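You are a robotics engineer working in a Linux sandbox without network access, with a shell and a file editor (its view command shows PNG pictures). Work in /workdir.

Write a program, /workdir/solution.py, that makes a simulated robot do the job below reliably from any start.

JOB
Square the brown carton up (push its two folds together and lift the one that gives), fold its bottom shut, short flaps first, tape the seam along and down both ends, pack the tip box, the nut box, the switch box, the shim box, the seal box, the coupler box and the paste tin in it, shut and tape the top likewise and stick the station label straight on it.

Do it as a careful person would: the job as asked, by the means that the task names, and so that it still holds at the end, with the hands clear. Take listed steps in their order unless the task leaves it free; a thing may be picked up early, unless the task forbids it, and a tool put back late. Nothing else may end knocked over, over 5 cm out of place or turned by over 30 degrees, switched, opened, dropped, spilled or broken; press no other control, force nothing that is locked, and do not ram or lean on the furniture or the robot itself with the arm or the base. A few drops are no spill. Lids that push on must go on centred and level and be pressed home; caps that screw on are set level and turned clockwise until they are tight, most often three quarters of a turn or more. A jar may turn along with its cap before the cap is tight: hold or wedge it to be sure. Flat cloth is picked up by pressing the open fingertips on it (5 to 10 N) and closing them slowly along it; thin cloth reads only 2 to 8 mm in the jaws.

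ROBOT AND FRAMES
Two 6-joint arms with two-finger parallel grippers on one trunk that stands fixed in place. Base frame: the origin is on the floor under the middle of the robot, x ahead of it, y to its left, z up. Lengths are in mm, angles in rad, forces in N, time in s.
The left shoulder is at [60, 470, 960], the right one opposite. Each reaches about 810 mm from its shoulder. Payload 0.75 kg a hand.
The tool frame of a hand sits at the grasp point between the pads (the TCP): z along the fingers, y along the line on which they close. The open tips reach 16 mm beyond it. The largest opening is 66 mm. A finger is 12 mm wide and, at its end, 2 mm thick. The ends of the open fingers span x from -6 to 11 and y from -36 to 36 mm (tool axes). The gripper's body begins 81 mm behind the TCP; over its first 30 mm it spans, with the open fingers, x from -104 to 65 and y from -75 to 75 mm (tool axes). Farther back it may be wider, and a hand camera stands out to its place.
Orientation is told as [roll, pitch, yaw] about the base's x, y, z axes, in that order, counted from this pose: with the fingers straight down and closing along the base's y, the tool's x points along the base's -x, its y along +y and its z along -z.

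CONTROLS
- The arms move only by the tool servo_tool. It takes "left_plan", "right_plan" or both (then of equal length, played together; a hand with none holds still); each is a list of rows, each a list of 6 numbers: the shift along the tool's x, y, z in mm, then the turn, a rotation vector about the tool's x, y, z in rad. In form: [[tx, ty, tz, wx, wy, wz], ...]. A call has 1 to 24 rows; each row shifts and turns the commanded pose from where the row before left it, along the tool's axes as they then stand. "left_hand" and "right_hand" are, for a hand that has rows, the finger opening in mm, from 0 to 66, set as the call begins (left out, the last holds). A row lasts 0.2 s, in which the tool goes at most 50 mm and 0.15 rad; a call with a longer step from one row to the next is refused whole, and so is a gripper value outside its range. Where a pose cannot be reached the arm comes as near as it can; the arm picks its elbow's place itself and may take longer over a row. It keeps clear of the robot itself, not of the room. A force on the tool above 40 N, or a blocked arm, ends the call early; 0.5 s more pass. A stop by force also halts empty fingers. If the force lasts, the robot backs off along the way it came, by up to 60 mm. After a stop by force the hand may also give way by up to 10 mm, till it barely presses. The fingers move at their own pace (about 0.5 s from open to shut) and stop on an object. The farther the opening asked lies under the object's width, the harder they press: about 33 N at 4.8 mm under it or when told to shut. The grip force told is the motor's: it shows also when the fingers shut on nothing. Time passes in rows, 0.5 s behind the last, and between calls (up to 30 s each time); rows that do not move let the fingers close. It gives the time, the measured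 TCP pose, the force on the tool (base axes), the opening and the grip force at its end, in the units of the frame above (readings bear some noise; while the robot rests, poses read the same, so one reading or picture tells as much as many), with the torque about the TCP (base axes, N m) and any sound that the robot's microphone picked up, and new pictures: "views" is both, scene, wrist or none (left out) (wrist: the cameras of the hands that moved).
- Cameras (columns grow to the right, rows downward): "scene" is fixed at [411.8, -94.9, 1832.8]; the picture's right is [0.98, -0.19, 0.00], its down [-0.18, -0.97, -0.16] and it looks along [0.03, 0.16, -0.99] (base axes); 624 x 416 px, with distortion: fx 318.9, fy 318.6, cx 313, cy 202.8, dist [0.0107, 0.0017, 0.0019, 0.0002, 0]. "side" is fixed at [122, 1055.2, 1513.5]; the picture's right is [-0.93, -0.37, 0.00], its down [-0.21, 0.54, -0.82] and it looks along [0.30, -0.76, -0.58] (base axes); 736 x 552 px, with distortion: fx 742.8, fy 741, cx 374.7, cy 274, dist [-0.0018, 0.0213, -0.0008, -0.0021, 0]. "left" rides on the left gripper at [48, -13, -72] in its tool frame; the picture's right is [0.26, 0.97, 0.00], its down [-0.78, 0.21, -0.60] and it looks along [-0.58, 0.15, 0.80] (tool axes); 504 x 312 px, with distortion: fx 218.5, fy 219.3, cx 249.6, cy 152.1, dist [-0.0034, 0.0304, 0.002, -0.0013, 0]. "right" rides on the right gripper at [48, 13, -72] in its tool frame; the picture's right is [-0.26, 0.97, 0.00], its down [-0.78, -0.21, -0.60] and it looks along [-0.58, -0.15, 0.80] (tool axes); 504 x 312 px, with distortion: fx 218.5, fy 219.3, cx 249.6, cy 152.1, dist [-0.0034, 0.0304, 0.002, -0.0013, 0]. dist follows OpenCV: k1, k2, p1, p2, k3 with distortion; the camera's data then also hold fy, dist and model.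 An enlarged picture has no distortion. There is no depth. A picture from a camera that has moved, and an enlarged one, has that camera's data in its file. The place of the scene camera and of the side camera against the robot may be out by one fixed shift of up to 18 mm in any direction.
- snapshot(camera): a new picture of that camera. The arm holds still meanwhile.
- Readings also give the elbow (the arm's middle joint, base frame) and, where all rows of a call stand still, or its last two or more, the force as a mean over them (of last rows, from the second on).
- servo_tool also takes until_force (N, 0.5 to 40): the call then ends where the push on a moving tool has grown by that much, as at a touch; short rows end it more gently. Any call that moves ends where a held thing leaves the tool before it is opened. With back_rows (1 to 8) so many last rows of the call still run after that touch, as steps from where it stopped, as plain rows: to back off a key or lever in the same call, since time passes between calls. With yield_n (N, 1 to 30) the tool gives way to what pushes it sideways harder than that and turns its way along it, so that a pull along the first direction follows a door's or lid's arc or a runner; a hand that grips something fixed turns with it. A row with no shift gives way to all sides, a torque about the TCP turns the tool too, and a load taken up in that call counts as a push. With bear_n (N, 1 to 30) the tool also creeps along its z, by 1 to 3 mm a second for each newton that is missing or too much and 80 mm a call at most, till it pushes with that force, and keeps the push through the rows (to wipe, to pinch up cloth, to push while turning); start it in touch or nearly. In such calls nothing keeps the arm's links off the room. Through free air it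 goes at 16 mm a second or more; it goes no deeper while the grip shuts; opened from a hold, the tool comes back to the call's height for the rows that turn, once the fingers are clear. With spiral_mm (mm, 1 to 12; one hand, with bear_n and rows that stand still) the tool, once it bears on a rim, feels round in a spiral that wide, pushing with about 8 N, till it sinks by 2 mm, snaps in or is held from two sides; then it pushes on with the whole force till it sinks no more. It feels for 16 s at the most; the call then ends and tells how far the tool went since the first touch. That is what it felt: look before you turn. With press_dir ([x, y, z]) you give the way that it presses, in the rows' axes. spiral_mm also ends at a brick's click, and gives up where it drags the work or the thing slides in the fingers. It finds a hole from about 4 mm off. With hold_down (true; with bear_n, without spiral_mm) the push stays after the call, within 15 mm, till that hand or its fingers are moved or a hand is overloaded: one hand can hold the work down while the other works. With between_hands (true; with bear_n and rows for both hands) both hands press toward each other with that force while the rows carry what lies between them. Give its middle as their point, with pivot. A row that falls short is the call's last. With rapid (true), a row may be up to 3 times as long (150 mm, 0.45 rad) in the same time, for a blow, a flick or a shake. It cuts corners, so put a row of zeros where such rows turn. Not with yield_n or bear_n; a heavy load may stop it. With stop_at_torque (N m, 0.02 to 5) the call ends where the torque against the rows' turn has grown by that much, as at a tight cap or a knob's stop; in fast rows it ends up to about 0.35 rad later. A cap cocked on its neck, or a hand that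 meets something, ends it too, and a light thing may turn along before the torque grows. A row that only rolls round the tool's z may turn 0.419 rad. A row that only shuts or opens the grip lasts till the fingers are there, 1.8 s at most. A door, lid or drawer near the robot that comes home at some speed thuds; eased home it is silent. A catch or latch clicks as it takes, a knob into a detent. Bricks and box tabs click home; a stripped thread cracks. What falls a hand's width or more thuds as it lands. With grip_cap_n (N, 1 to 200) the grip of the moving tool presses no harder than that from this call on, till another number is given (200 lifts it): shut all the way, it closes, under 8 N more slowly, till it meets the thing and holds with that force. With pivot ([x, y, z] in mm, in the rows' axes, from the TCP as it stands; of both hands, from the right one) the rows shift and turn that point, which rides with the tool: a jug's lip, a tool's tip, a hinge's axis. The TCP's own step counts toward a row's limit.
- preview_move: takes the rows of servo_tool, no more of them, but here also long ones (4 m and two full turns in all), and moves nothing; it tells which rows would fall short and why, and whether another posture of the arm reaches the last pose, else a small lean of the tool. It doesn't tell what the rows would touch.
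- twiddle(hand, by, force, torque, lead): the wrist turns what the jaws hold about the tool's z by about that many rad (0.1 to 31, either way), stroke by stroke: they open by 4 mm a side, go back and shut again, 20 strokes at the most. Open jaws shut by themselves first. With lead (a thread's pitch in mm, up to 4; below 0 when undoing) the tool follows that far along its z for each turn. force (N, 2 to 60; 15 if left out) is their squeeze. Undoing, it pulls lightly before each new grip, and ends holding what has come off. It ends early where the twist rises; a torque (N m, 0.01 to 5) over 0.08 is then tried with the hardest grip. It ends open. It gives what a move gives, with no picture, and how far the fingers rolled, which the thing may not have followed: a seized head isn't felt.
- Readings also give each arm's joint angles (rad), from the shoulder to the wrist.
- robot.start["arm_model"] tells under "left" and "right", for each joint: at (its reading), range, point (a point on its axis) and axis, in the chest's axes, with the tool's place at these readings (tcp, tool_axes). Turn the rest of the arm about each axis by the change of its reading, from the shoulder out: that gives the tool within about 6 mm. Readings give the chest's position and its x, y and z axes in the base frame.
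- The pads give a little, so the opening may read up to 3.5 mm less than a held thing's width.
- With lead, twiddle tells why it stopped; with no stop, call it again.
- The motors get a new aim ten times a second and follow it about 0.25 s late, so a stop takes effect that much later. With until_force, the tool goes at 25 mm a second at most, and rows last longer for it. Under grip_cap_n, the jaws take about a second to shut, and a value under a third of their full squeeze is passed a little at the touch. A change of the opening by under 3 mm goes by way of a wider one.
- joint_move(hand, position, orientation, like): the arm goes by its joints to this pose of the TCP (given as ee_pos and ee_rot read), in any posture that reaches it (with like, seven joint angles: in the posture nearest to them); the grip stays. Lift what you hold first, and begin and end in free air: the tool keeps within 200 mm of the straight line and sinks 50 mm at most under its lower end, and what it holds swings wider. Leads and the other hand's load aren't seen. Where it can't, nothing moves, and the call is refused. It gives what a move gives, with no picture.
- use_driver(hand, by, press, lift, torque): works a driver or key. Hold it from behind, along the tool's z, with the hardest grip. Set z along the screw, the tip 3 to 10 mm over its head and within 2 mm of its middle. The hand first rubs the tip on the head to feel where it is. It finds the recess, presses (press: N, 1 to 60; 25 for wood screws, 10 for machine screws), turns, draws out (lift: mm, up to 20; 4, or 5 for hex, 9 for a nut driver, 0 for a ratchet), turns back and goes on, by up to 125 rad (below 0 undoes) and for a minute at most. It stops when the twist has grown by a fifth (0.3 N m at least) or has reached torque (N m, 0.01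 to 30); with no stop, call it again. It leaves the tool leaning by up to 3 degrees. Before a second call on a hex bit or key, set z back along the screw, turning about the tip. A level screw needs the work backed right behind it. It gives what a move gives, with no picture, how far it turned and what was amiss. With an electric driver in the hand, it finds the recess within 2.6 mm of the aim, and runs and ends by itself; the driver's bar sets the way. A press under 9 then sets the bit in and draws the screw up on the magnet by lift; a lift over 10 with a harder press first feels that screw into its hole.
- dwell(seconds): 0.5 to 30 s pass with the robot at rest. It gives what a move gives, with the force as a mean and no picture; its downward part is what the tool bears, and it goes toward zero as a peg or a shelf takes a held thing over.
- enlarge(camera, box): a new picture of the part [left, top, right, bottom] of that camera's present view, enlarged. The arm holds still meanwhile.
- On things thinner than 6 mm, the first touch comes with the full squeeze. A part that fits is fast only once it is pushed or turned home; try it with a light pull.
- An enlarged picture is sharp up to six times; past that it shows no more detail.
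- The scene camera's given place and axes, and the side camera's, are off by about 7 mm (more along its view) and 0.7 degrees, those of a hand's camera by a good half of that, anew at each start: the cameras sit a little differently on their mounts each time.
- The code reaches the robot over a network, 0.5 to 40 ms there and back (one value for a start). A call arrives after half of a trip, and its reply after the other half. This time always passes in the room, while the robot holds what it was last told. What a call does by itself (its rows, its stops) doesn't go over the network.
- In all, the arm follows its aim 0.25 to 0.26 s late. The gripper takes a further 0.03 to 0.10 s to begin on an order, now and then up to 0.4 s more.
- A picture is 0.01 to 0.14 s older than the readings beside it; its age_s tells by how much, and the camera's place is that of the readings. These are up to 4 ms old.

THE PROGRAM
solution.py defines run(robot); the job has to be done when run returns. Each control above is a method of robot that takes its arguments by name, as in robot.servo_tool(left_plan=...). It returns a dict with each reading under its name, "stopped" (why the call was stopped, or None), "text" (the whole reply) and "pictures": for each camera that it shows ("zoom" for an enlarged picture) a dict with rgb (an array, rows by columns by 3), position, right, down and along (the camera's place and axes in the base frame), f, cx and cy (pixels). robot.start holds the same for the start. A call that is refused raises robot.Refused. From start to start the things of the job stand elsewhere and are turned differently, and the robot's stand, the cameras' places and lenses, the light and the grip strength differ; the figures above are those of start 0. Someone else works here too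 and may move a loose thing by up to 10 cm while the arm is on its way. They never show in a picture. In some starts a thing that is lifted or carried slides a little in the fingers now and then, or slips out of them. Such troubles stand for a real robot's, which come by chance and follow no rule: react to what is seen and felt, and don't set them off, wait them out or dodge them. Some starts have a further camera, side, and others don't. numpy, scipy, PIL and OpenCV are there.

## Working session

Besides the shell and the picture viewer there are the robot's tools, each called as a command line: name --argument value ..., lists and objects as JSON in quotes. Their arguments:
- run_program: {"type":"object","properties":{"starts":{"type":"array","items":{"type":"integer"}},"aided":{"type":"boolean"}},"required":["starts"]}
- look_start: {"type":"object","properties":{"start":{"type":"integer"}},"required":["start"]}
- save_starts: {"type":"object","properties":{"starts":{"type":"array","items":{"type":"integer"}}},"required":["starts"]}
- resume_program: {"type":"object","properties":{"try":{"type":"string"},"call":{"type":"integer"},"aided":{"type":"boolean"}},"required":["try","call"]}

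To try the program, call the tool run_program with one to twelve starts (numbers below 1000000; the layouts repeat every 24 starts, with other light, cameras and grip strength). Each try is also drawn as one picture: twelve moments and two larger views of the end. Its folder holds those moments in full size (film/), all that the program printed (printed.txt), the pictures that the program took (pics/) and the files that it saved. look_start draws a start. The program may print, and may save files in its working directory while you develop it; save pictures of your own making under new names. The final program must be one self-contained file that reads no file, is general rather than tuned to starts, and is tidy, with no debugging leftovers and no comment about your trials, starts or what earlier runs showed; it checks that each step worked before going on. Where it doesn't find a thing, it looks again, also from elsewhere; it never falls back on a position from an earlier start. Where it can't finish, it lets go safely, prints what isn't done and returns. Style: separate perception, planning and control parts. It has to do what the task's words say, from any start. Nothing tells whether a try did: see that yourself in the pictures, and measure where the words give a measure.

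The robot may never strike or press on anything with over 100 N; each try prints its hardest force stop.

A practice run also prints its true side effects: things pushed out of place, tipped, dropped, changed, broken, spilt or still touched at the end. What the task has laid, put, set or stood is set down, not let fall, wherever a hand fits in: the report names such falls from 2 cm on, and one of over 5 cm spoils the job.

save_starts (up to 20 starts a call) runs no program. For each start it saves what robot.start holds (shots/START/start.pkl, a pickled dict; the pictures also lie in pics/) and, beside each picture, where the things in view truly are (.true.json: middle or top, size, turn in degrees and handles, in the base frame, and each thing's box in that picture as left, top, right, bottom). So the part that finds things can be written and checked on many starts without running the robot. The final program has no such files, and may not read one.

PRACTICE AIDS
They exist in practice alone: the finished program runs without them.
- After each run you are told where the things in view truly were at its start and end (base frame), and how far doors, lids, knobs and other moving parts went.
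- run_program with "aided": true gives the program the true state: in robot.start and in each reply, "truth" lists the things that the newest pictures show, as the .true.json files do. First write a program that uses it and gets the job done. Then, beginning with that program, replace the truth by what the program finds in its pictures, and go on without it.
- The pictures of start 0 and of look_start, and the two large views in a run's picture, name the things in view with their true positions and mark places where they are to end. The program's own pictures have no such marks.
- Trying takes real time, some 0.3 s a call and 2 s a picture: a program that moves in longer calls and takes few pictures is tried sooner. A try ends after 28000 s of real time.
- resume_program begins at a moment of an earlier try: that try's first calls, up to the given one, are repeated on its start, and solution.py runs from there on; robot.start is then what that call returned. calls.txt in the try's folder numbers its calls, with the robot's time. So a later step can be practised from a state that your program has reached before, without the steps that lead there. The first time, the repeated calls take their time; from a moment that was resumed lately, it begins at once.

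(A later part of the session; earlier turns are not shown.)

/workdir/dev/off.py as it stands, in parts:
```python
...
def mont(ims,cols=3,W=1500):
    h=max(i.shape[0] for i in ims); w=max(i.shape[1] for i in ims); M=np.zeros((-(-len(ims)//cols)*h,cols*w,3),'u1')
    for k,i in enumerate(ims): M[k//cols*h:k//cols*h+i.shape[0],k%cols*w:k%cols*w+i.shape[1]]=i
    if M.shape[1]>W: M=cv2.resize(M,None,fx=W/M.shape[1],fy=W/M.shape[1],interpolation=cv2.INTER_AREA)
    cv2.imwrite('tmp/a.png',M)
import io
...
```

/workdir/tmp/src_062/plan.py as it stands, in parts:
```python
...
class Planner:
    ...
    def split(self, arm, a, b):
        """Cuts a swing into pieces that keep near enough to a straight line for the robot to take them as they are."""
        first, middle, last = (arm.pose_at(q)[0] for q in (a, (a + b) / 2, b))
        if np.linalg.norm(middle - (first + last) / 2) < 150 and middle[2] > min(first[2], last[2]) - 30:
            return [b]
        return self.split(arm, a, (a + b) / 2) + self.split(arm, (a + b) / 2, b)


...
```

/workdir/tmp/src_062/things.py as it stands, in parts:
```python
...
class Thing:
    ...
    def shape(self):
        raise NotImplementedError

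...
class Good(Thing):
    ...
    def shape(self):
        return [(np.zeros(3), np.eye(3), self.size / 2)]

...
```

run_program --starts '[25,26,27,28,30,31,32,33,34,35,13,36]' --aided true

```text
start 25: the program ran to its end; ended at 1028 s after 670 calls; force stops 0; side effects: none; picture: runs/062_start25/film.png
truly, at the start (base frame, mm): brown carton middle [452.0, 100.0, 742.0], turned -91.0 degrees; tip box middle [288.0, 334.0, 756.0], turned -100.0 degrees; brown carton inside top [407.0, 100.0, 828.0], turned -91.0 degrees; nut box middle [280.0, 429.0, 758.0], turned -86.0 degrees; switch box middle [383.0, 351.0, 754.0], turned -70.0 degrees; shim box middle [388.0, 442.0, 751.0], turned -87.0 degrees; seal box middle [487.0, 292.0, 755.0], turned -53.0 degrees; coupler box middle [464.0, 432.0, 755.0], turned -69.0 degrees; paste tin middle [564.0, 382.0, 757.0], turned -63.0 degrees; station label middle [332.0, -459.0, 815.0], turned -126.0 degrees; brown carton back bottom flap middle [356.0, -69.0, 752.0], turned to 0.0 degrees (shut 90.0, open 0.0); brown carton front bottom flap middle [358.0, 101.0, 742.0], turned to 0.0 degrees (shut 90.0, open 0.0); brown carton left bottom flap middle [362.0, 136.0, 749.0], turned to 0.0 degrees (shut 90.0, open 0.0); brown carton back wall middle [450.0, -70.0, 752.0], turned to 178.0 degrees (shut 90.0, open 0.0); brown carton left wall middle [452.0, 135.0, 749.0], turned to 2.0 degrees (shut 90.0, open 0.0); brown carton back top flap middle [543.0, -71.0, 752.0], turned to 0.0 degrees (shut 90.0, open 0.0)
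truly, at the end (base frame, mm): brown carton middle [451.0, 18.0, 792.0], turned -37.0 degrees; tip box middle [369.0, 33.0, 763.0], turned -36.0 degrees; brown carton inside top [399.0, -51.0, 748.0], turned -37.0 degrees; nut box middle [330.0, -17.0, 765.0], turned 142.0 degrees; switch box middle [366.0, -97.0, 759.0], turned 143.0 degrees; shim box middle [439.0, -4.0, 754.0], turned 140.0 degrees; seal box middle [431.0, -141.0, 762.0], turned -33.0 degrees; coupler box middle [401.0, -50.0, 760.0], turned 143.0 degrees; paste tin middle [474.0, -81.0, 764.0], turned -11.0 degrees; station label middle [372.0, -82.0, 845.0], turned 53.0 degrees; label feeder middle [353.0, -474.0, 777.0], turned -126.0 degrees; red tape gun middle [430.0, -287.0, 769.0], turned -11.0 degrees
truly, parts that move: brown carton back bottom flap turns from 90 (shut) to 0 (open) degrees: 0 at the start, 0 to 90.3 on the way, 90 at the end; brown carton front bottom flap turns from 90 (shut) to 0 (open) degrees: 0 at the start, 0 to 90.3 on the way, 90 at the end; brown carton left bottom flap turns from 90 (shut) to 0 (open) degrees: 0 at the start, 0 to 126.8 on the way, 89.7 at the end; brown carton back wall turns from 90 (shut) to 0 (open) degrees: 178 at the start, 45 to 178 on the way, 91.5 at the end; brown carton left wall turns from 90 (shut) to 0 (open) degrees: 2 at the start, 2 to 135 on the way, 88.5 at the end; brown carton back top flap turns from 90 (shut) to 0 (open) degrees: 0 at the start, -0.3 to 90.3 on the way, 90.1 at the end; brown carton left top flap turns from 90 (shut) to 0 (open) degrees: 0 at the start, 0 to 127.2 on the way, 90 at the end; brown carton front top flap turns from 90 (shut) to 0 (open) degrees: 0 at the start, 0 to 90.3 on the way, 90.2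 at the end
While taping the top: the tape has not taken hold all over the tail
OK t=1028 real=1545

start 26: the program ran to its end; ended at 1031 s after 664 calls; force stops 0; side effects: none; picture: runs/062_start26/film.png
truly, at the start (base frame, mm): brown carton middle [379.0, 104.0, 742.0], turned -77.0 degrees; tip box middle [273.0, 320.0, 756.0], turned -83.0 degrees; brown carton inside top [336.0, 94.0, 828.0], turned -77.0 degrees; nut box middle [281.0, 405.0, 758.0], turned -92.0 degrees; switch box middle [383.0, 299.0, 754.0], turned -83.0 degrees; shim box middle [359.0, 402.0, 751.0], turned -85.0 degrees; seal box middle [475.0, 345.0, 755.0], turned -87.0 degrees; coupler box middle [474.0, 448.0, 755.0], turned -100.0 degrees; paste tin middle [553.0, 299.0, 757.0], turned -118.0 degrees; station label middle [495.0, -450.0, 815.0], turned -77.0 degrees; brown carton front bottom flap middle [288.0, 83.0, 742.0], turned to 0.0 degrees (shut 90.0, open 0.0); brown carton left bottom flap middle [284.0, 118.0, 749.0], turned to 0.0 degrees (shut 90.0, open 0.0); brown carton back bottom flap middle [325.0, -82.0, 752.0], turned to 0.0 degrees (shut 90.0, open 0.0); brown carton left wall middle [372.0, 138.0, 749.0], turned to 2.0 degrees (shut 90.0, open 0.0); brown carton back wall middle [416.0, -62.0, 752.0], turned to 178.0 degrees (shut 90.0, open 0.0); brown carton right bottom flap middle [336.0, -116.0, 745.0], turned to -0.0 degrees (shut 90.0, open 0.0)
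truly, at the end (base frame, mm): brown carton middle [440.0, 25.0, 792.0], turned -35.0 degrees; tip box middle [355.0, 35.0, 763.0], turned 146.0 degrees; brown carton inside top [390.0, -45.0, 748.0], turned -35.0 degrees; nut box middle [322.0, -15.0, 765.0], turned 145.0 degrees; switch box middle [362.0, -88.0, 759.0], turned 148.0 degrees; shim box middle [428.0, -3.0, 754.0], turned 145.0 degrees; seal box middle [431.0, -126.0, 762.0], turned -35.0 degrees; coupler box middle [393.0, -45.0, 758.0], turned -36.0 degrees; paste tin middle [463.0, -75.0, 764.0], turned -62.0 degrees; station label middle [367.0, -83.0, 845.0], turned 55.0 degrees; label feeder middle [521.0, -444.0, 777.0], turned -77.0 degrees
truly, parts that move: brown carton front bottom flap turns from 90 (shut) to 0 (open) degrees: 0 at the start, 0 to 90.3 on the way, 90 at the end; brown carton left bottom flap turns from 90 (shut) to 0 (open) degrees: 0 at the start, 0 to 122.8 on the way, 89.8 at the end; brown carton back bottom flap turns from 90 (shut) to 0 (open) degrees: 0 at the start, 0 to 90.3 on the way, 90 at the end; brown carton left wall turns from 90 (shut) to 0 (open) degrees: 2 at the start, 2 to 135 on the way, 88.4 at the end; brown carton back wall turns from 90 (shut) to 0 (open) degrees: 178 at the start, 45 to 178 on the way, 91.6 at the end; brown carton right bottom flap turns from 90 (shut) to 0 (open) degrees: -0 at the start, -0 to 124.3 on the way, 89.7 at the end; brown carton right wall turns from 90 (shut) to 0 (open) degrees: 2 at the start, 2 to 135 on the way, 88.4 at the end; brown carton left top flap turns from 90 (shut) to 0 (open) degrees: 0 at the start, 0 to 124.4 on the way, 90 at the end
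OK t=1031 real=1535

start 27: the program ran to its end; ended at 1008 s after 643 calls; force stops 0; side effects: none; picture: runs/062_start27/film.png
truly, at the start (base frame, mm): brown carton middle [423.0, 117.0, 742.0], turned -82.0 degrees; tip box middle [386.0, 309.0, 756.0], turned -97.0 degrees; brown carton inside top [379.0, 111.0, 828.0], turned -82.0 degrees; nut box middle [398.0, 410.0, 758.0], turned -94.0 degrees; switch box middle [475.0, 322.0, 754.0], turned -90.0 degrees; shim box middle [487.0, 419.0, 751.0], turned -65.0 degrees; seal box middle [559.0, 327.0, 755.0], turned -112.0 degrees; coupler box middle [583.0, 424.0, 755.0], turned -78.0 degrees; paste tin middle [654.0, 222.0, 757.0], turned -94.0 degrees; station label middle [404.0, -458.0, 815.0], turned -101.0 degrees; brown carton front bottom flap middle [330.0, 105.0, 742.0], turned to 0.0 degrees (shut 90.0, open 0.0); brown carton back bottom flap middle [353.0, -64.0, 752.0], turned to 0.0 degrees (shut 90.0, open 0.0); brown carton left bottom flap middle [329.0, 140.0, 749.0], turned to 0.0 degrees (shut 90.0, open 0.0); brown carton back wall middle [446.0, -51.0, 752.0], turned to 178.0 degrees (shut 90.0, open 0.0); brown carton left wall middle [418.0, 152.0, 749.0], turned to 2.0 degrees (shut 90.0, open 0.0); brown carton front top flap middle [516.0, 130.0, 742.0], turned to 0.0 degrees (shut 90.0, open 0.0)
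truly, at the end (base frame, mm): brown carton middle [487.0, 11.0, 792.0], turned -32.0 degrees; tip box middle [402.0, 15.0, 763.0], turned 143.0 degrees; brown carton inside top [440.0, -62.0, 748.0], turned -32.0 degrees; nut box middle [370.0, -33.0, 765.0], turned -32.0 degrees; switch box middle [414.0, -106.0, 759.0], turned 152.0 degrees; shim box middle [477.0, -12.0, 754.0], turned 148.0 degrees; seal box middle [487.0, -141.0, 762.0], turned -31.0 degrees; coupler box middle [445.0, -59.0, 758.0], turned 148.0 degrees; paste tin middle [517.0, -83.0, 764.0], turned -94.0 degrees; station label middle [422.0, -95.0, 845.0], turned 59.0 degrees; label feeder middle [429.0, -463.0, 777.0], turned -101.0 degrees
truly, parts that move: brown carton front bottom flap turns from 90 (shut) to 0 (open) degrees: 0 at the start, 0 to 90.3 on the way, 90 at the end; brown carton back bottom flap turns from 90 (shut) to 0 (open) degrees: 0 at the start, 0 to 90.3 on the way, 90 at the end; brown carton left bottom flap turns from 90 (shut) to 0 (open) degrees: 0 at the start, 0 to 121.9 on the way, 89.7 at the end; brown carton back wall turns from 90 (shut) to 0 (open) degrees: 178 at the start, 45 to 178 on the way, 91.4 at the end; brown carton left wall turns from 90 (shut) to 0 (open) degrees: 2 at the start, 2 to 135 on the way, 88.6 at the end; brown carton front top flap turns from 90 (shut) to 0 (open) degrees: 0 at the start, 0 to 90.3 on the way, 90.2 at the end; brown carton left top flap turns from 90 (shut) to 0 (open) degrees: 0 at the start, 0 to 124.2 on the way, 90 at the end; brown carton back top flap turns from 90 (shut) to 0 (open) degrees: 0 at the start, 0 to 90.3 on the way, 90.2 at the end
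OK t=1008 real=1500

start 28: the program ran to its end; ended at 332 s after 228 calls; force stops 0; side effects: spares back bottom is still touched; spares front bottom is still touched; spares gun is still touched; picture: runs/062_start28/film.png
truly, at the start (base frame, mm): brown carton middle [437.0, 98.0, 742.0], turned -87.0 degrees; tip box middle [391.0, 321.0, 756.0], turned -92.0 degrees; brown carton inside top [392.0, 96.0, 828.0], turned -87.0 degrees; nut box middle [405.0, 417.0, 758.0], turned -105.0 degrees; switch box middle [465.0, 307.0, 754.0], turned -100.0 degrees; shim box middle [476.0, 424.0, 751.0], turned -87.0 degrees; seal box middle [558.0, 285.0, 755.0], turned -78.0 degrees; coupler box middle [555.0, 400.0, 755.0], turned -61.0 degrees; paste tin middle [650.0, 223.0, 757.0], turned -118.0 degrees; station label middle [416.0, -462.0, 815.0], turned -77.0 degrees; brown carton back bottom flap middle [353.0, -77.0, 752.0], turned to 0.0 degrees (shut 90.0, open 0.0); brown carton right bottom flap middle [359.0, -112.0, 745.0], turned to -0.0 degrees (shut 90.0, open 0.0); brown carton left wall middle [435.0, 133.0, 749.0], turned to 2.0 degrees (shut 90.0, open 0.0); brown carton left bottom flap middle [345.0, 128.0, 749.0], turned to 0.0 degrees (shut 90.0, open 0.0); brown carton front bottom flap middle [343.0, 93.0, 742.0], turned to 0.0 degrees (shut 90.0, open 0.0); brown carton back wall middle [446.0, -71.0, 752.0], turned to 178.0 degrees (shut 90.0, open 0.0)
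truly, at the end (base frame, mm): brown carton middle [402.0, -131.0, 876.0], turned -26.0 degrees; tip box middle [391.0, 321.0, 756.0], turned -92.0 degrees; brown carton inside top [441.0, -54.0, 921.0], turned -26.0 degrees; nut box middle [405.0, 417.0, 758.0], turned -105.0 degrees; switch box middle [465.0, 307.0, 754.0], turned -100.0 degrees; shim box middle [476.0, 424.0, 751.0], turned -87.0 degrees; seal box middle [558.0, 285.0, 755.0], turned -78.0 degrees; coupler box middle [555.0, 400.0, 755.0], turned -61.0 degrees; paste tin middle [650.0, 223.0, 757.0], turned -118.0 degrees; station label middle [416.0, -462.0, 815.0], turned -77.0 degrees; brown carton left bottom flap middle [372.0, -21.0, 923.0], turned to 90.0 degrees (shut 90.0, open 0.0); red tape gun middle [602.0, -144.0, 1001.0], turned -34.0 degrees; brown carton front bottom flap middle [421.0, -93.0, 927.0], turned to 90.3 degrees (shut 90.0, open 0.0); brown carton left wall middle [334.0, -1.0, 876.0], turned to 88.0 degrees (shut 90.0, open 0.0); brown carton back bottom flap middle [465.0, -17.0, 927.0], turned to 90.3 degrees (shut 90.0, open 0.0); brown carton back wall middle [484.0, 21.0, 876.0], turned to 92.0 degrees (shut 90.0, open 0.0)
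truly, parts that move: brown carton back bottom flap turns from 90 (shut) to 0 (open) degrees: 0 at the start, 0 to 90.3 on the way, 90.3 at the end; brown carton right bottom flap turns from 90 (shut) to 0 (open) degrees: -0 at the start, -0 to 122.1 on the way, 90 at the end; brown carton left wall turns from 90 (shut) to 0 (open) degrees: 2 at the start, 2 to 135 on the way, 88 at the end; brown carton left bottom flap turns from 90 (shut) to 0 (open) degrees: 0 at the start, 0 to 125.3 on the way, 90 at the end; brown carton front bottom flap turns from 90 (shut) to 0 (open) degrees: 0 at the start, 0 to 90.3 on the way, 90.3 at the end; brown carton back wall turns from 90 (shut) to 0 (open) degrees: 178 at the start, 45 to 178 on the way, 92 at the end; brown carton right wall turns from 90 (shut) to 0 (open) degrees: 2 at the start, 2 to 135 on the way, 87.7 at the end; brown carton left top flap turns from 90 (shut) to 0 (open) degrees: 0 at the start, 0 to 0 on the way, -0 at the end
While taping the bottom: the right hand cannot reach [ 573. -128. 1081.]
While taping the bottom: the right hand cannot reach [ 566. -125. 1098.]
While taping the bottom: the right hand cannot reach [ 563. -123. 1105.]
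While taping the bottom: the right hand cannot reach [ 566. -125. 1098.]
While taping the bottom: the right hand cannot reach [ 566. -125. 1098.]
While taping the bottom: the right hand cannot reach [ 566. -125. 1098.]
While taping the bottom: the right hand cannot reach [ 566. -125. 1098.]
While taping the bottom: the right hand cannot reach [ 566. -125. 1098.]
FAIL 7 taping the bottom Failed('taping the bottom') line ['attempt:1452'] call 226

start 30: the program ran to its end; ended at 1058 s after 679 calls; force stops 0; side effects: none; picture: runs/062_start30/film.png
truly, at the start (base frame, mm): brown carton middle [416.0, 124.0, 742.0], turned -96.0 degrees; tip box middle [300.0, 326.0, 756.0], turned -60.0 degrees; brown carton inside top [372.0, 129.0, 828.0], turned -96.0 degrees; nut box middle [308.0, 440.0, 758.0], turned -101.0 degrees; switch box middle [378.0, 305.0, 754.0], turned -92.0 degrees; shim box middle [381.0, 391.0, 751.0], turned -81.0 degrees; seal box middle [456.0, 305.0, 755.0], turned -77.0 degrees; coupler box middle [453.0, 412.0, 755.0], turned -76.0 degrees; paste tin middle [540.0, 364.0, 757.0], turned -106.0 degrees; station label middle [334.0, -469.0, 815.0], turned -114.0 degrees; brown carton back bottom flap middle [305.0, -35.0, 752.0], turned to 0.0 degrees (shut 90.0, open 0.0); brown carton right bottom flap middle [305.0, -70.0, 745.0], turned to -0.0 degrees (shut 90.0, open 0.0); brown carton back wall middle [398.0, -45.0, 752.0], turned to 178.0 degrees (shut 90.0, open 0.0); brown carton front bottom flap middle [323.0, 134.0, 742.0], turned to 0.0 degrees (shut 90.0, open 0.0); brown carton right wall middle [394.0, -80.0, 745.0], turned to 2.0 degrees (shut 90.0, open 0.0); brown carton left bottom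 flap middle [331.0, 169.0, 749.0], turned to 0.0 degrees (shut 90.0, open 0.0)
truly, at the end (base frame, mm): brown carton middle [438.0, 23.0, 792.0], turned -31.0 degrees; tip box middle [350.0, 27.0, 763.0], turned 149.0 degrees; brown carton inside top [393.0, -51.0, 748.0], turned -31.0 degrees; nut box middle [320.0, -27.0, 765.0], turned -30.0 degrees; switch box middle [372.0, -92.0, 759.0], turned 152.0 degrees; shim box middle [423.0, -6.0, 754.0], turned 150.0 degrees; seal box middle [439.0, -134.0, 762.0], turned -29.0 degrees; coupler box middle [396.0, -52.0, 765.0], turned 150.0 degrees; paste tin middle [474.0, -69.0, 764.0], turned -15.0 degrees; station label middle [363.0, -85.0, 845.0], turned 61.0 degrees; label feeder middle [358.0, -480.0, 777.0], turned -114.0 degrees; red tape gun middle [426.0, -274.0, 769.0], turned 4.0 degrees
truly, parts that move: brown carton back bottom flap turns from 90 (shut) to 0 (open) degrees: 0 at the start, 0 to 90.3 on the way, 90 at the end; brown carton right bottom flap turns from 90 (shut) to 0 (open) degrees: -0 at the start, -0 to 125.1 on the way, 89.7 at the end; brown carton back wall turns from 90 (shut) to 0 (open) degrees: 178 at the start, 45 to 178 on the way, 91.9 at the end; brown carton front bottom flap turns from 90 (shut) to 0 (open) degrees: 0 at the start, 0 to 90.3 on the way, 90 at the end; brown carton right wall turns from 90 (shut) to 0 (open) degrees: 2 at the start, 2 to 135 on the way, 88.1 at the end; brown carton left bottom flap turns from 90 (shut) to 0 (open) degrees: 0 at the start, 0 to 124.5 on the way, 89.7 at the end; brown carton back top flap turns from 90 (shut) to 0 (open) degrees: 0 at the start, 0 to 90.3 on the way, 90.1 at the end; brown carton left wall turns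 from 90 (shut) to 0 (open) degrees: 2 at the start, 2 to 135 on the way, 88.1 at the end
While packing the coupler box: the jaws have missed the coupler box
While taping the top: the tape has not taken hold all over the tail
OK t=1058 real=1589

start 31: the program ran to its end; ended at 1049 s after 665 calls; force stops 0; side effects: none; picture: runs/062_start31/film.png
truly, at the start (base frame, mm): brown carton middle [343.0, 112.0, 742.0], turned -76.0 degrees; tip box middle [295.0, 316.0, 756.0], turned -87.0 degrees; brown carton inside top [299.0, 101.0, 828.0], turned -76.0 degrees; nut box middle [309.0, 432.0, 758.0], turned -92.0 degrees; switch box middle [391.0, 309.0, 754.0], turned -102.0 degrees; shim box middle [377.0, 441.0, 751.0], turned -86.0 degrees; seal box middle [482.0, 294.0, 755.0], turned -95.0 degrees; coupler box middle [467.0, 407.0, 755.0], turned -86.0 degrees; paste tin middle [565.0, 326.0, 757.0], turned -58.0 degrees; station label middle [365.0, -486.0, 815.0], turned -106.0 degrees; brown carton front bottom flap middle [252.0, 89.0, 742.0], turned to 0.0 degrees (shut 90.0, open 0.0); brown carton back bottom flap middle [292.0, -76.0, 752.0], turned to 0.0 degrees (shut 90.0, open 0.0); brown carton left bottom flap middle [247.0, 124.0, 749.0], turned to 0.0 degrees (shut 90.0, open 0.0); brown carton back wall middle [383.0, -53.0, 752.0], turned to 178.0 degrees (shut 90.0, open 0.0); brown carton left wall middle [334.0, 146.0, 749.0], turned to 2.0 degrees (shut 90.0, open 0.0); brown carton right bottom flap middle [304.0, -109.0, 745.0], turned to -0.0 degrees (shut 90.0, open 0.0)
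truly, at the end (base frame, mm): brown carton middle [445.0, 20.0, 792.0], turned -35.0 degrees; tip box middle [361.0, 30.0, 763.0], turned 141.0 degrees; brown carton inside top [396.0, -51.0, 748.0], turned -35.0 degrees; nut box middle [326.0, -20.0, 765.0], turned -34.0 degrees; switch box middle [367.0, -96.0, 759.0], turned -35.0 degrees; shim box middle [432.0, -3.0, 754.0], turned 141.0 degrees; seal box middle [435.0, -135.0, 762.0], turned -30.0 degrees; coupler box middle [399.0, -50.0, 760.0], turned 147.0 degrees; paste tin middle [477.0, -76.0, 764.0], turned -1.0 degrees; station label middle [372.0, -83.0, 845.0], turned 56.0 degrees; label feeder middle [390.0, -494.0, 777.0], turned -106.0 degrees; red tape gun middle [451.0, -312.0, 769.0], turned 8.0 degrees
truly, parts that move: brown carton front bottom flap turns from 90 (shut) to 0 (open) degrees: 0 at the start, -0.2 to 90.3 on the way, 90 at the end; brown carton back bottom flap turns from 90 (shut) to 0 (open) degrees: 0 at the start, -0.3 to 90.3 on the way, 90 at the end; brown carton left bottom flap turns from 90 (shut) to 0 (open) degrees: 0 at the start, 0 to 124.5 on the way, 89.7 at the end; brown carton back wall turns from 90 (shut) to 0 (open) degrees: 178 at the start, 45 to 178 on the way, 91.5 at the end; brown carton left wall turns from 90 (shut) to 0 (open) degrees: 2 at the start, 2 to 135 on the way, 88.5 at the end; brown carton right bottom flap turns from 90 (shut) to 0 (open) degrees: -0 at the start, -0 to 122.1 on the way, 89.7 at the end; brown carton right wall turns from 90 (shut) to 0 (open) degrees: 2 at the start, 2 to 135 on the way, 88.5 at the end; brown carton left top flap turns from 90 (shut) to 0 (open) degrees: 0 at the start, 0 to 126 on the way, 90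 at the end
While taping the top: the tape has not taken hold all over the tail
OK t=1049 real=1648

start 32: the program ran to its end; ended at 1016 s after 651 calls; force stops 1, the hardest at 45 N; side effects: none; picture: runs/062_start32/film.png
truly, at the start (base frame, mm): brown carton middle [360.0, 100.0, 742.0], turned -81.0 degrees; tip box middle [293.0, 298.0, 756.0], turned -108.0 degrees; brown carton inside top [316.0, 94.0, 828.0], turned -81.0 degrees; nut box middle [287.0, 401.0, 758.0], turned -80.0 degrees; switch box middle [364.0, 322.0, 754.0], turned -89.0 degrees; shim box middle [359.0, 444.0, 751.0], turned -92.0 degrees; seal box middle [437.0, 293.0, 755.0], turned -64.0 degrees; coupler box middle [424.0, 398.0, 755.0], turned -98.0 degrees; paste tin middle [505.0, 401.0, 757.0], turned -80.0 degrees; station label middle [516.0, -462.0, 815.0], turned -119.0 degrees; brown carton front bottom flap middle [268.0, 86.0, 742.0], turned to 0.0 degrees (shut 90.0, open 0.0); brown carton back bottom flap middle [293.0, -82.0, 752.0], turned to 0.0 degrees (shut 90.0, open 0.0); brown carton left bottom flap middle [266.0, 122.0, 749.0], turned to 0.0 degrees (shut 90.0, open 0.0); brown carton back wall middle [386.0, -68.0, 752.0], turned to 178.0 degrees (shut 90.0, open 0.0); brown carton left wall middle [355.0, 135.0, 749.0], turned to 2.0 degrees (shut 90.0, open 0.0); brown carton front top flap middle [453.0, 114.0, 742.0], turned to 0.0 degrees (shut 90.0, open 0.0)
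truly, at the end (base frame, mm): brown carton middle [448.0, 12.0, 792.0], turned -35.0 degrees; tip box middle [365.0, 19.0, 763.0], turned -34.0 degrees; brown carton inside top [398.0, -59.0, 748.0], turned -35.0 degrees; nut box middle [330.0, -30.0, 765.0], turned 146.0 degrees; switch box middle [375.0, -101.0, 759.0], turned -34.0 degrees; shim box middle [433.0, -21.0, 754.0], turned -34.0 degrees; seal box middle [438.0, -144.0, 762.0], turned -32.0 degrees; coupler box middle [400.0, -59.0, 758.0], turned -35.0 degrees; paste tin middle [479.0, -86.0, 764.0], turned 35.0 degrees; station label middle [381.0, -98.0, 845.0], turned -124.0 degrees; label feeder middle [537.0, -473.0, 777.0], turned -117.0 degrees; red tape gun middle [450.0, -309.0, 769.0], turned -5.0 degrees
truly, parts that move: brown carton front bottom flap turns from 90 (shut) to 0 (open) degrees: 0 at the start, 0 to 90.3 on the way, 90 at the end; brown carton back bottom flap turns from 90 (shut) to 0 (open) degrees: 0 at the start, -0.1 to 90.3 on the way, 90 at the end; brown carton left bottom flap turns from 90 (shut) to 0 (open) degrees: 0 at the start, 0 to 122.5 on the way, 89.7 at the end; brown carton back wall turns from 90 (shut) to 0 (open) degrees: 178 at the start, 45 to 178 on the way, 91.6 at the end; brown carton left wall turns from 90 (shut) to 0 (open) degrees: 2 at the start, 2 to 135 on the way, 88.4 at the end; brown carton front top flap turns from 90 (shut) to 0 (open) degrees: 0 at the start, 0 to 90.3 on the way, 90.2 at the end; brown carton left top flap turns from 90 (shut) to 0 (open) degrees: 0 at the start, 0 to 122.3 on the way, 90 at the end; brown carton back top flap turns from 90 (shut) to 0 (open) degrees: 0 at the start, 0 to 90.3 on the way, 90.2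 at the end
While packing the coupler box: the coupler box was out of sight
While putting the tape gun back: a move ended early (stopped (right hand): the force on the tool passed its limit at 45 N (the readings are from after the stop); the commanded pose is now the measured one)
OK t=1016 real=1600

start 33: the program ran to its end; ended at 1064 s after 684 calls; force stops 0; side effects: none; picture: runs/062_start33/film.png
truly, at the start (base frame, mm): brown carton middle [396.0, 128.0, 742.0], turned -86.0 degrees; tip box middle [299.0, 306.0, 756.0], turned -80.0 degrees; brown carton inside top [352.0, 125.0, 828.0], turned -86.0 degrees; nut box middle [284.0, 444.0, 758.0], turned -80.0 degrees; switch box middle [378.0, 305.0, 754.0], turned -92.0 degrees; shim box middle [373.0, 393.0, 751.0], turned -73.0 degrees; seal box middle [481.0, 328.0, 755.0], turned -109.0 degrees; coupler box middle [501.0, 416.0, 755.0], turned -107.0 degrees; paste tin middle [563.0, 333.0, 757.0], turned -91.0 degrees; station label middle [398.0, -496.0, 815.0], turned -76.0 degrees; brown carton back bottom flap middle [314.0, -48.0, 752.0], turned to 0.0 degrees (shut 90.0, open 0.0); brown carton right bottom flap middle [321.0, -82.0, 745.0], turned to -0.0 degrees (shut 90.0, open 0.0); brown carton back wall middle [408.0, -41.0, 752.0], turned to 178.0 degrees (shut 90.0, open 0.0); brown carton front bottom flap middle [303.0, 122.0, 742.0], turned to 0.0 degrees (shut 90.0, open 0.0); brown carton right wall middle [410.0, -76.0, 745.0], turned to 2.0 degrees (shut 90.0, open 0.0); brown carton left bottom flap middle [304.0, 157.0, 749.0], turned to 0.0 degrees (shut 90.0, open 0.0)
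truly, at the end (base frame, mm): brown carton middle [446.0, 27.0, 792.0], turned -36.0 degrees; tip box middle [361.0, 34.0, 763.0], turned 143.0 degrees; brown carton inside top [394.0, -43.0, 748.0], turned -36.0 degrees; nut box middle [325.0, -13.0, 765.0], turned 143.0 degrees; switch box middle [366.0, -90.0, 759.0], turned 147.0 degrees; shim box middle [434.0, 0.0, 754.0], turned 145.0 degrees; seal box middle [430.0, -133.0, 762.0], turned -34.0 degrees; coupler box middle [396.0, -44.0, 758.0], turned -36.0 degrees; paste tin middle [473.0, -72.0, 764.0], turned -36.0 degrees; station label middle [374.0, -85.0, 845.0], turned -126.0 degrees; label feeder middle [423.0, -489.0, 777.0], turned -76.0 degrees
truly, parts that move: brown carton back bottom flap turns from 90 (shut) to 0 (open) degrees: 0 at the start, 0 to 90.3 on the way, 90 at the end; brown carton right bottom flap turns from 90 (shut) to 0 (open) degrees: -0 at the start, -0 to 123.3 on the way, 89.7 at the end; brown carton back wall turns from 90 (shut) to 0 (open) degrees: 178 at the start, 45 to 178 on the way, 91.5 at the end; brown carton front bottom flap turns from 90 (shut) to 0 (open) degrees: 0 at the start, 0 to 90.3 on the way, 90 at the end; brown carton right wall turns from 90 (shut) to 0 (open) degrees: 2 at the start, 2 to 135 on the way, 88.5 at the end; brown carton left bottom flap turns from 90 (shut) to 0 (open) degrees: 0 at the start, 0 to 126.4 on the way, 89.7 at the end; brown carton left wall turns from 90 (shut) to 0 (open) degrees: 2 at the start, 2 to 135 on the way, 88.5 at the end; brown carton left top flap turns from 90 (shut) to 0 (open) degrees: 0 at the start, 0 to 125.9 on the way, 90 at the end
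While taping the top: the tape has not taken hold all over the tail
OK t=1064 real=1648

start 34: the program ran to its end; ended at 1109 s after 720 calls; force stops 0; side effects: none; picture: runs/062_start34/film.png
truly, at the start (base frame, mm): brown carton middle [407.0, 118.0, 742.0], turned -98.0 degrees; tip box middle [308.0, 338.0, 756.0], turned -92.0 degrees; brown carton inside top [363.0, 124.0, 828.0], turned -98.0 degrees; nut box middle [302.0, 427.0, 758.0], turned -98.0 degrees; switch box middle [394.0, 311.0, 754.0], turned -86.0 degrees; shim box middle [378.0, 424.0, 751.0], turned -83.0 degrees; seal box middle [458.0, 305.0, 755.0], turned -88.0 degrees; coupler box middle [482.0, 445.0, 755.0], turned -105.0 degrees; paste tin middle [525.0, 332.0, 757.0], turned -84.0 degrees; station label middle [328.0, -471.0, 815.0], turned -122.0 degrees; brown carton back bottom flap middle [290.0, -37.0, 752.0], turned to 0.0 degrees (shut 90.0, open 0.0); brown carton right bottom flap middle [290.0, -73.0, 745.0], turned to -0.0 degrees (shut 90.0, open 0.0); brown carton back wall middle [383.0, -50.0, 752.0], turned to 178.0 degrees (shut 90.0, open 0.0); brown carton front bottom flap middle [314.0, 131.0, 742.0], turned to 0.0 degrees (shut 90.0, open 0.0); brown carton right wall middle [379.0, -85.0, 745.0], turned to 2.0 degrees (shut 90.0, open 0.0); brown carton left bottom flap middle [322.0, 165.0, 749.0], turned to 0.0 degrees (shut 90.0, open 0.0)
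truly, at the end (base frame, mm): brown carton middle [445.0, 25.0, 792.0], turned -33.0 degrees; tip box middle [361.0, 34.0, 763.0], turned 148.0 degrees; brown carton inside top [397.0, -48.0, 748.0], turned -33.0 degrees; nut box middle [326.0, -22.0, 765.0], turned -32.0 degrees; switch box middle [369.0, -96.0, 759.0], turned -29.0 degrees; shim box middle [433.0, -2.0, 754.0], turned 143.0 degrees; seal box middle [440.0, -134.0, 762.0], turned -26.0 degrees; coupler box middle [399.0, -49.0, 758.0], turned -32.0 degrees; paste tin middle [472.0, -71.0, 764.0], turned 4.0 degrees; station label middle [369.0, -77.0, 845.0], turned 57.0 degrees; label feeder middle [350.0, -484.0, 777.0], turned -122.0 degrees; red tape gun middle [417.0, -301.0, 769.0], turned 14.0 degrees
truly, parts that move: brown carton back bottom flap turns from 90 (shut) to 0 (open) degrees: 0 at the start, 0 to 90.3 on the way, 90 at the end; brown carton right bottom flap turns from 90 (shut) to 0 (open) degrees: -0 at the start, -0 to 126.1 on the way, 89.7 at the end; brown carton back wall turns from 90 (shut) to 0 (open) degrees: 178 at the start, 45 to 178 on the way, 92 at the end; brown carton front bottom flap turns from 90 (shut) to 0 (open) degrees: 0 at the start, 0 to 90.3 on the way, 90 at the end; brown carton right wall turns from 90 (shut) to 0 (open) degrees: 2 at the start, 2 to 135 on the way, 88 at the end; brown carton left bottom flap turns from 90 (shut) to 0 (open) degrees: 0 at the start, 0 to 123.1 on the way, 89.7 at the end; brown carton back top flap turns from 90 (shut) to 0 (open) degrees: 0 at the start, 0 to 90.3 on the way, 90.1 at the end; brown carton left wall turns from 90 (shut) to 0 (open) degrees: 2 at the start, 2 to 135 on the way, 88 at the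 end
While packing the tip box: the jaws have missed the tip box
OK t=1109 real=1725

start 35: the program ran to its end; ended at 1025 s after 662 calls; force stops 0; side effects: none; picture: runs/062_start35/film.png
truly, at the start (base frame, mm): brown carton middle [446.0, 122.0, 742.0], turned -78.0 degrees; tip box middle [372.0, 305.0, 756.0], turned -83.0 degrees; brown carton inside top [402.0, 113.0, 828.0], turned -78.0 degrees; nut box middle [379.0, 447.0, 758.0], turned -86.0 degrees; switch box middle [501.0, 313.0, 754.0], turned -90.0 degrees; shim box middle [448.0, 405.0, 751.0], turned -98.0 degrees; seal box middle [577.0, 335.0, 755.0], turned -81.0 degrees; coupler box middle [615.0, 422.0, 755.0], turned -87.0 degrees; paste tin middle [660.0, 265.0, 757.0], turned -76.0 degrees; station label middle [420.0, -459.0, 815.0], turned -103.0 degrees; brown carton back bottom flap middle [388.0, -64.0, 752.0], turned to 0.0 degrees (shut 90.0, open 0.0); brown carton front bottom flap middle [354.0, 103.0, 742.0], turned to 0.0 degrees (shut 90.0, open 0.0); brown carton left bottom flap middle [351.0, 138.0, 749.0], turned to 0.0 degrees (shut 90.0, open 0.0); brown carton back wall middle [480.0, -45.0, 752.0], turned to 178.0 degrees (shut 90.0, open 0.0); brown carton left wall middle [439.0, 156.0, 749.0], turned to 2.0 degrees (shut 90.0, open 0.0); brown carton back top flap middle [572.0, -26.0, 752.0], turned to 0.0 degrees (shut 90.0, open 0.0)
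truly, at the end (base frame, mm): brown carton middle [495.0, 28.0, 792.0], turned -35.0 degrees; tip box middle [410.0, 41.0, 763.0], turned 140.0 degrees; brown carton inside top [445.0, -43.0, 748.0], turned -35.0 degrees; nut box middle [372.0, -16.0, 765.0], turned 145.0 degrees; switch box middle [413.0, -88.0, 759.0], turned 154.0 degrees; shim box middle [482.0, 0.0, 754.0], turned -37.0 degrees; seal box middle [482.0, -125.0, 762.0], turned -32.0 degrees; coupler box middle [445.0, -43.0, 760.0], turned -34.0 degrees; paste tin middle [516.0, -71.0, 764.0], turned -82.0 degrees; station label middle [424.0, -83.0, 845.0], turned -126.0 degrees; label feeder middle [446.0, -465.0, 777.0], turned -103.0 degrees
truly, parts that move: brown carton back bottom flap turns from 90 (shut) to 0 (open) degrees: 0 at the start, 0 to 90.3 on the way, 90 at the end; brown carton front bottom flap turns from 90 (shut) to 0 (open) degrees: 0 at the start, 0 to 90.3 on the way, 90 at the end; brown carton left bottom flap turns from 90 (shut) to 0 (open) degrees: 0 at the start, 0 to 123.5 on the way, 89.7 at the end; brown carton back wall turns from 90 (shut) to 0 (open) degrees: 178 at the start, 45 to 178 on the way, 91 at the end; brown carton left wall turns from 90 (shut) to 0 (open) degrees: 2 at the start, 2 to 135 on the way, 89 at the end; brown carton back top flap turns from 90 (shut) to 0 (open) degrees: 0 at the start, 0 to 90.3 on the way, 90.1 at the end; brown carton left top flap turns from 90 (shut) to 0 (open) degrees: 0 at the start, 0 to 125.3 on the way, 90 at the end; brown carton front top flap turns from 90 (shut) to 0 (open) degrees: 0 at the start, -0.5 to 90.3 on the way, 90.2 at the end
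OK t=1025 real=1541

start 13: the program ran to its end; ended at 1067 s after 676 calls; force stops 0; side effects: none; picture: runs/062_start13/film.png
truly, at the start (base frame, mm): brown carton middle [413.0, 105.0, 742.0], turned -90.0 degrees; tip box middle [298.0, 305.0, 756.0], turned -87.0 degrees; brown carton inside top [368.0, 105.0, 828.0], turned -90.0 degrees; nut box middle [298.0, 410.0, 758.0], turned -94.0 degrees; switch box middle [378.0, 305.0, 754.0], turned -92.0 degrees; shim box middle [378.0, 410.0, 751.0], turned -85.0 degrees; seal box middle [458.0, 305.0, 755.0], turned -88.0 degrees; coupler box middle [458.0, 410.0, 755.0], turned -93.0 degrees; paste tin middle [538.0, 330.0, 757.0], turned -90.0 degrees; station label middle [403.0, -445.0, 815.0], turned -90.0 degrees; brown carton back bottom flap middle [319.0, -65.0, 752.0], turned to 0.0 degrees (shut 90.0, open 0.0); brown carton front bottom flap middle [319.0, 105.0, 742.0], turned to 0.0 degrees (shut 90.0, open 0.0); brown carton left bottom flap middle [323.0, 140.0, 749.0], turned to 0.0 degrees (shut 90.0, open 0.0); brown carton back wall middle [413.0, -65.0, 752.0], turned to 178.0 degrees (shut 90.0, open 0.0); brown carton left wall middle [413.0, 140.0, 749.0], turned to 2.0 degrees (shut 90.0, open 0.0); brown carton back top flap middle [507.0, -65.0, 752.0], turned to 0.0 degrees (shut 90.0, open 0.0)
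truly, at the end (base frame, mm): brown carton middle [450.0, 19.0, 792.0], turned -34.0 degrees; tip box middle [363.0, 32.0, 763.0], turned 145.0 degrees; brown carton inside top [401.0, -53.0, 748.0], turned -34.0 degrees; nut box middle [329.0, -21.0, 765.0], turned -34.0 degrees; switch box middle [368.0, -99.0, 759.0], turned -34.0 degrees; shim box middle [436.0, -9.0, 754.0], turned 140.0 degrees; seal box middle [443.0, -134.0, 762.0], turned -35.0 degrees; coupler box middle [400.0, -54.0, 758.0], turned 145.0 degrees; paste tin middle [477.0, -80.0, 764.0], turned -2.0 degrees; station label middle [379.0, -87.0, 845.0], turned 57.0 degrees; label feeder middle [417.0, -460.0, 777.0], turned -103.0 degrees; red tape gun middle [432.0, -290.0, 769.0], turned 4.0 degrees
truly, parts that move: brown carton back bottom flap turns from 90 (shut) to 0 (open) degrees: 0 at the start, -1.6 to 90.3 on the way, 90 at the end; brown carton front bottom flap turns from 90 (shut) to 0 (open) degrees: 0 at the start, -1.5 to 90.3 on the way, 90 at the end; brown carton left bottom flap turns from 90 (shut) to 0 (open) degrees: 0 at the start, 0 to 121.4 on the way, 89.7 at the end; brown carton back wall turns from 90 (shut) to 0 (open) degrees: 178 at the start, 45 to 178 on the way, 90 at the end; brown carton left wall turns from 90 (shut) to 0 (open) degrees: 2 at the start, 2 to 135 on the way, 90 at the end; brown carton back top flap turns from 90 (shut) to 0 (open) degrees: 0 at the start, 0 to 90.3 on the way, 90.1 at the end; brown carton left top flap turns from 90 (shut) to 0 (open) degrees: 0 at the start, 0 to 126.7 on the way, 90 at the end; brown carton front top flap turns from 90 (shut) to 0 (open) degrees: 0 at the start, 0 to 90.3 on the way, 90.2 at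 the end
While packing the nut box: the nut box has been moved
While packing the nut box: the nut box has been moved
While sticking the label on: the station label has been moved
OK t=1067 real=1638

start 36: the program ran to its end; ended at 1023 s after 650 calls; force stops 0; side effects: none; picture: runs/062_start36/film.png
truly, at the start (base frame, mm): brown carton middle [413.0, 105.0, 742.0], turned -90.0 degrees; tip box middle [298.0, 305.0, 756.0], turned -87.0 degrees; brown carton inside top [368.0, 105.0, 828.0], turned -90.0 degrees; nut box middle [298.0, 410.0, 758.0], turned -94.0 degrees; switch box middle [378.0, 305.0, 754.0], turned -92.0 degrees; shim box middle [378.0, 410.0, 751.0], turned -85.0 degrees; seal box middle [458.0, 305.0, 755.0], turned -88.0 degrees; coupler box middle [458.0, 410.0, 755.0], turned -93.0 degrees; paste tin middle [538.0, 330.0, 757.0], turned -90.0 degrees; station label middle [403.0, -445.0, 815.0], turned -90.0 degrees; brown carton back bottom flap middle [319.0, -65.0, 752.0], turned to 0.0 degrees (shut 90.0, open 0.0); brown carton right bottom flap middle [323.0, -100.0, 745.0], turned to -0.0 degrees (shut 90.0, open 0.0); brown carton front bottom flap middle [319.0, 105.0, 742.0], turned to 0.0 degrees (shut 90.0, open 0.0); brown carton back wall middle [413.0, -65.0, 752.0], turned to 178.0 degrees (shut 90.0, open 0.0); brown carton left bottom flap middle [323.0, 140.0, 749.0], turned to 0.0 degrees (shut 90.0, open 0.0); brown carton left wall middle [413.0, 140.0, 749.0], turned to 2.0 degrees (shut 90.0, open 0.0)
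truly, at the end (base frame, mm): brown carton middle [446.0, 16.0, 792.0], turned -37.0 degrees; tip box middle [359.0, 28.0, 763.0], turned 144.0 degrees; brown carton inside top [394.0, -54.0, 748.0], turned -37.0 degrees; nut box middle [322.0, -24.0, 765.0], turned 144.0 degrees; switch box middle [364.0, -97.0, 759.0], turned 146.0 degrees; shim box middle [432.0, -8.0, 754.0], turned 140.0 degrees; seal box middle [433.0, -138.0, 762.0], turned -36.0 degrees; coupler box middle [397.0, -53.0, 760.0], turned 145.0 degrees; paste tin middle [469.0, -81.0, 764.0], turned -2.0 degrees; station label middle [370.0, -92.0, 845.0], turned 54.0 degrees; label feeder middle [429.0, -445.0, 777.0], turned -90.0 degrees; red tape gun middle [434.0, -285.0, 769.0], turned 6.0 degrees
truly, parts that move: brown carton back bottom flap turns from 90 (shut) to 0 (open) degrees: 0 at the start, 0 to 90.3 on the way, 90 at the end; brown carton right bottom flap turns from 90 (shut) to 0 (open) degrees: -0 at the start, -0 to 123.9 on the way, 89.7 at the end; brown carton front bottom flap turns from 90 (shut) to 0 (open) degrees: 0 at the start, 0 to 90.3 on the way, 90 at the end; brown carton back wall turns from 90 (shut) to 0 (open) degrees: 178 at the start, 45 to 178 on the way, 91.4 at the end; brown carton left bottom flap turns from 90 (shut) to 0 (open) degrees: 0 at the start, 0 to 122.9 on the way, 89.7 at the end; brown carton left wall turns from 90 (shut) to 0 (open) degrees: 2 at the start, 2 to 135 on the way, 88.6 at the end; brown carton back top flap turns from 90 (shut) to 0 (open) degrees: 0 at the start, 0 to 90.3 on the way, 90.1 at the end; brown carton left top flap turns from 90 (shut) to 0 (open) degrees: 0 at the start, 0 to 126.3 on the way, 90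 at the end
OK t=1023 real=1539
```

```bash
cd /workdir; ./dl 062_start28 140 215 190 | grep -E "see carton|hold|PRINT|carry|plan right" | tail -14 | cut -c1-200; for s in 25 30 31 33; do ./tl 062_start$s | sed 's/ | /\n/g' | awk '$1>400{printf "%s %s %s %s %s%s|", $2,$4,$7,$10,$11,$12}' | cut -c1-560; echo; done
```

```text
[208 314s] roller [-130 7.3 -75.5] tilt 0 cant 0.3 skew 1.6 hold [-180.4 33.3 -8] 31.7 Fw 2.6
[208 314s] roller [-130 7.3 -75.5] tilt 0 cant 0.3 skew 1.6 hold [-180.4 33.3 -8] 31.7 Fw 3.8
[208] PRINT While taping the bottom: the right hand cannot reach [566 -125 1098]
[209 315s] roller [-130 7.3 -75.5] tilt 0 cant 0.3 skew 1.6 hold [-180.3 33.2 -7.9] 31.6 Fw 3.8
[210 315s] see carton True 1.00 84 [445.4 -51.5 154.2 91.1 0 90 90 90 90] ERR [2.1 3.8 0.6 0.9 0 0.3 0 0.3 _]
[211 318s] roller [-130.2 7.3 -74.4] tilt 1 cant 0.3 skew 1.6 hold [-179.3 33.2 -7.9] 31.6 Fw 3.8
[211 318s] roller [-130.2 7.3 -74.4] tilt 1 cant 0.3 skew 1.6 hold [-179.3 33.2 -7.9] 31.6 Fw 5.0
[211] PRINT While taping the bottom: the right hand cannot reach [563 -123 1105]
[212 318s] roller [-130.2 7.3 -74.4] tilt 1 cant 0.3 skew 1.7 hold [-180.6 33.1 -7.7] 31.7 Fw 5.0
[213 318s] see carton True 1.00 84 [445.3 -51.5 154.2 91.1 0 90 90 90 90] ERR [2.2 3.8 0.5 0.9 0 0.3 0 0.3 _]
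[214 320s] roller [-132.6 8.1 -74.1] tilt 1 cant 0.4 skew 2.1 hold [-179.3 33.1 -8.4] 31.7 Fw 5.0
[214 320s] roller [-132.6 8.1 -74.1] tilt 1 cant 0.4 skew 2.1 hold [-179.3 33.1 -8.4] 31.7 Fw 5.0
[214] PRINT While taping the bottom: the right hand cannot reach [566 -125 1098]
[215 321s] roller [-132.6 8.1 -74.1] tilt 1 cant 0.4 skew 2.1 hold [-180.5 33 -8.3] 31.8 Fw 5.0
-161 -45 F0.5 0) |-132 -57 F0.5 -3) |-133 -53 F4.3 -2) RIP,SNAP,|-132 -54 F4.7 -3) |-132 -54 F6.3 -2) |-130 -43 F7.3 -2) SNAP,RIP|-132 -34 F5.3 -3) RIP|-131 -32 F5.2 -2) |-132 -32 F6.0 -2) |-130 -25 F7.5 -2) |-136 -29 F0.5 -2) |-137 -28 F0.5 -2) |-129 18 F0.2 -2) |-120 62 F0.3 -5) SNAP|-121 64 F0.3 -3) |-159 -55 F0.3 -4) |-160 -57 F0.3 -6) |-133 -51 F0.1 -3) |-132 -47 F3.9 0) RIP|-131 -49 F4.7 -1) |-130 -48 F6.4 -3) |-130 -38 F7.3 -3) RIP|-131 -27 F5.9 -3) |-132 -18 F5.6 -2) RIP|-130 -16 F5.6 1) |-130 -21 F5.7 -3) RIP|-135 -23 F0.1 -3) |-112 12 F0.3 -3) 

-158 -45 F0.0 1) |-132 -50 F0.4 0) |-132 -53 F3.6 -2) RIP|-131 -53 F5.4 -2) SNAP,RIP,|-131 -53 F5.9 -4) |-131 -40 F7.8 -2) RIP|-131 -33 F5.9 -4) |-131 -22 F5.4 -3) |-131 -22 F5.1 -1) |-132 -22 F5.9 -1) |-132 -26 F0.2 -3) |-133 -25 F0.2 -2) |-127 22 F0.9 -4) |-120 77 F0.6 1) SNAP|-120 78 F0.6 3) |-157 -54 F0.7 -5) |-157 -54 F0.7 -6) |-132 -52 F0.0 -2) |-131 -49 F3.6 -2) RIP|-132 -51 F5.3 -2) |-130 -50 F6.2 -3) |-131 -38 F7.5 -1) RIP|-131 -31 F5.6 -3) |-130 -26 F5.0 0) |-132 -29 F5.9 -2) |-131 -20 F7.6 -1) |-132 -18 F5.5 -3) RIP|-132 -15 F5.2 -2) |-131 -14

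-156 -45 F0.0 0) |-132 -51 F0.4 0) |-130 -54 F3.4 -2) RIP,SNAP,|-132 -54 F6.3 -3) |-132 -42 F7.5 -2) SNAP,RIP|-131 -30 F5.4 -1) RIP|-132 -30 F4.8 -1) |-130 -31 F6.2 0) |-131 -25 F7.2 -2) |-132 -28 F0.2 -3) |-131 -28 F0.2 -3) |-126 28 F0.6 1) |-117 79 F0.6 1) SNAP|-120 79 F0.6 2) |-154 -55 F0.4 -5) |-155 -56 F0.4 -6) |-133 -53 F0.1 -3) |-131 -48 F3.4 0) RIP|-130 -49 F6.1 -2) |-130 -40 F7.3 -3) RIP|-130 -27 F5.3 0) |-131 -26 F4.7 1) |-131 -28 F6.4 0) |-131 -22 F8.0 -1) |-131 -19 F5.1 -5) RIP|-132 -14 F4.8 -4) |-131 -13 F6.2 -2) |-131 -17 F0.2 -2) |-107 11 

-157 -44 F0.0 1) |-133 -52 F0.4 -1) |-132 -54 F4.0 -1) RIP,SNAP,|-132 -53 F5.1 -1) |-132 -53 F6.2 -1) |-133 -43 F7.6 -3) SNAP,RIP|-131 -32 F4.9 -2) RIP|-131 -31 F5.3 -1) |-131 -31 F6.1 -1) |-132 -25 F7.3 -2) |-136 -27 F0.4 -2) |-135 -27 F0.4 -2) |-128 22 F0.1 -3) |-121 76 F0.3 1) SNAP|-121 77 F0.3 3) |-158 -53 F0.7 -3) |-158 -54 F0.7 -5) |-134 -50 F0.3 -2) |-133 -48 F3.4 -1) RIP|-131 -48 F6.0 -2) |-131 -39 F7.3 -4) RIP|-131 -25 F6.1 0) |-131 -20 F5.7 -3) RIP|-132 -24 F0.1 -4) |-109 12 F0.7 -3) |-108 11 F0.4 1) RIP|-108 10 F0.6 0) |-64 11 F1.2 0) RIP|6 12
```

```bash
cd /workdir && cat > ends <<'E'
#!/usr/bin/env python3
# ends RUNNO : tape ends and label of each try
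import sys,glob,cv2,numpy as np
R=sorted(glob.glob(f'runs/{sys.argv[1]}_start*')); W,H=150,125; M=np.zeros((-(-len(R)//2)*H,10*W,3),'u1')
for k,r in enumerate(R):
    fs=sorted(glob.glob(r+'/v*_left.jpg')+glob.glob(r+'/v*_right.jpg'))[:4]+sorted(glob.glob(r+'/v*_scene.jpg'))[-1:]
    for j,f in enumerate(fs):
        i=cv2.imread(f); h,w=i.shape[:2]; s=max(W/w,H/h); i=cv2.resize(i,None,fx=s*1.01,fy=s*1.01,interpolation=cv2.INTER_AREA); h,w=i.shape[:2]; i=i[(h-H)//2:,(w-W)//2:][:H,:W]
        i=(255*(i/max(i.max(),1))**0.6).astype('u1'); cv2.putText(i,f.split('start')[-1][:-4],(3,12),0,0.38,(0,255,255),1); M[k//2*H:,(k%2*5+j)*W:][:H,:W]=i
cv2.imwrite('tmp/a.png',M)
E
chmod +x ends; ./ends 062
```

```text
(no output)
```

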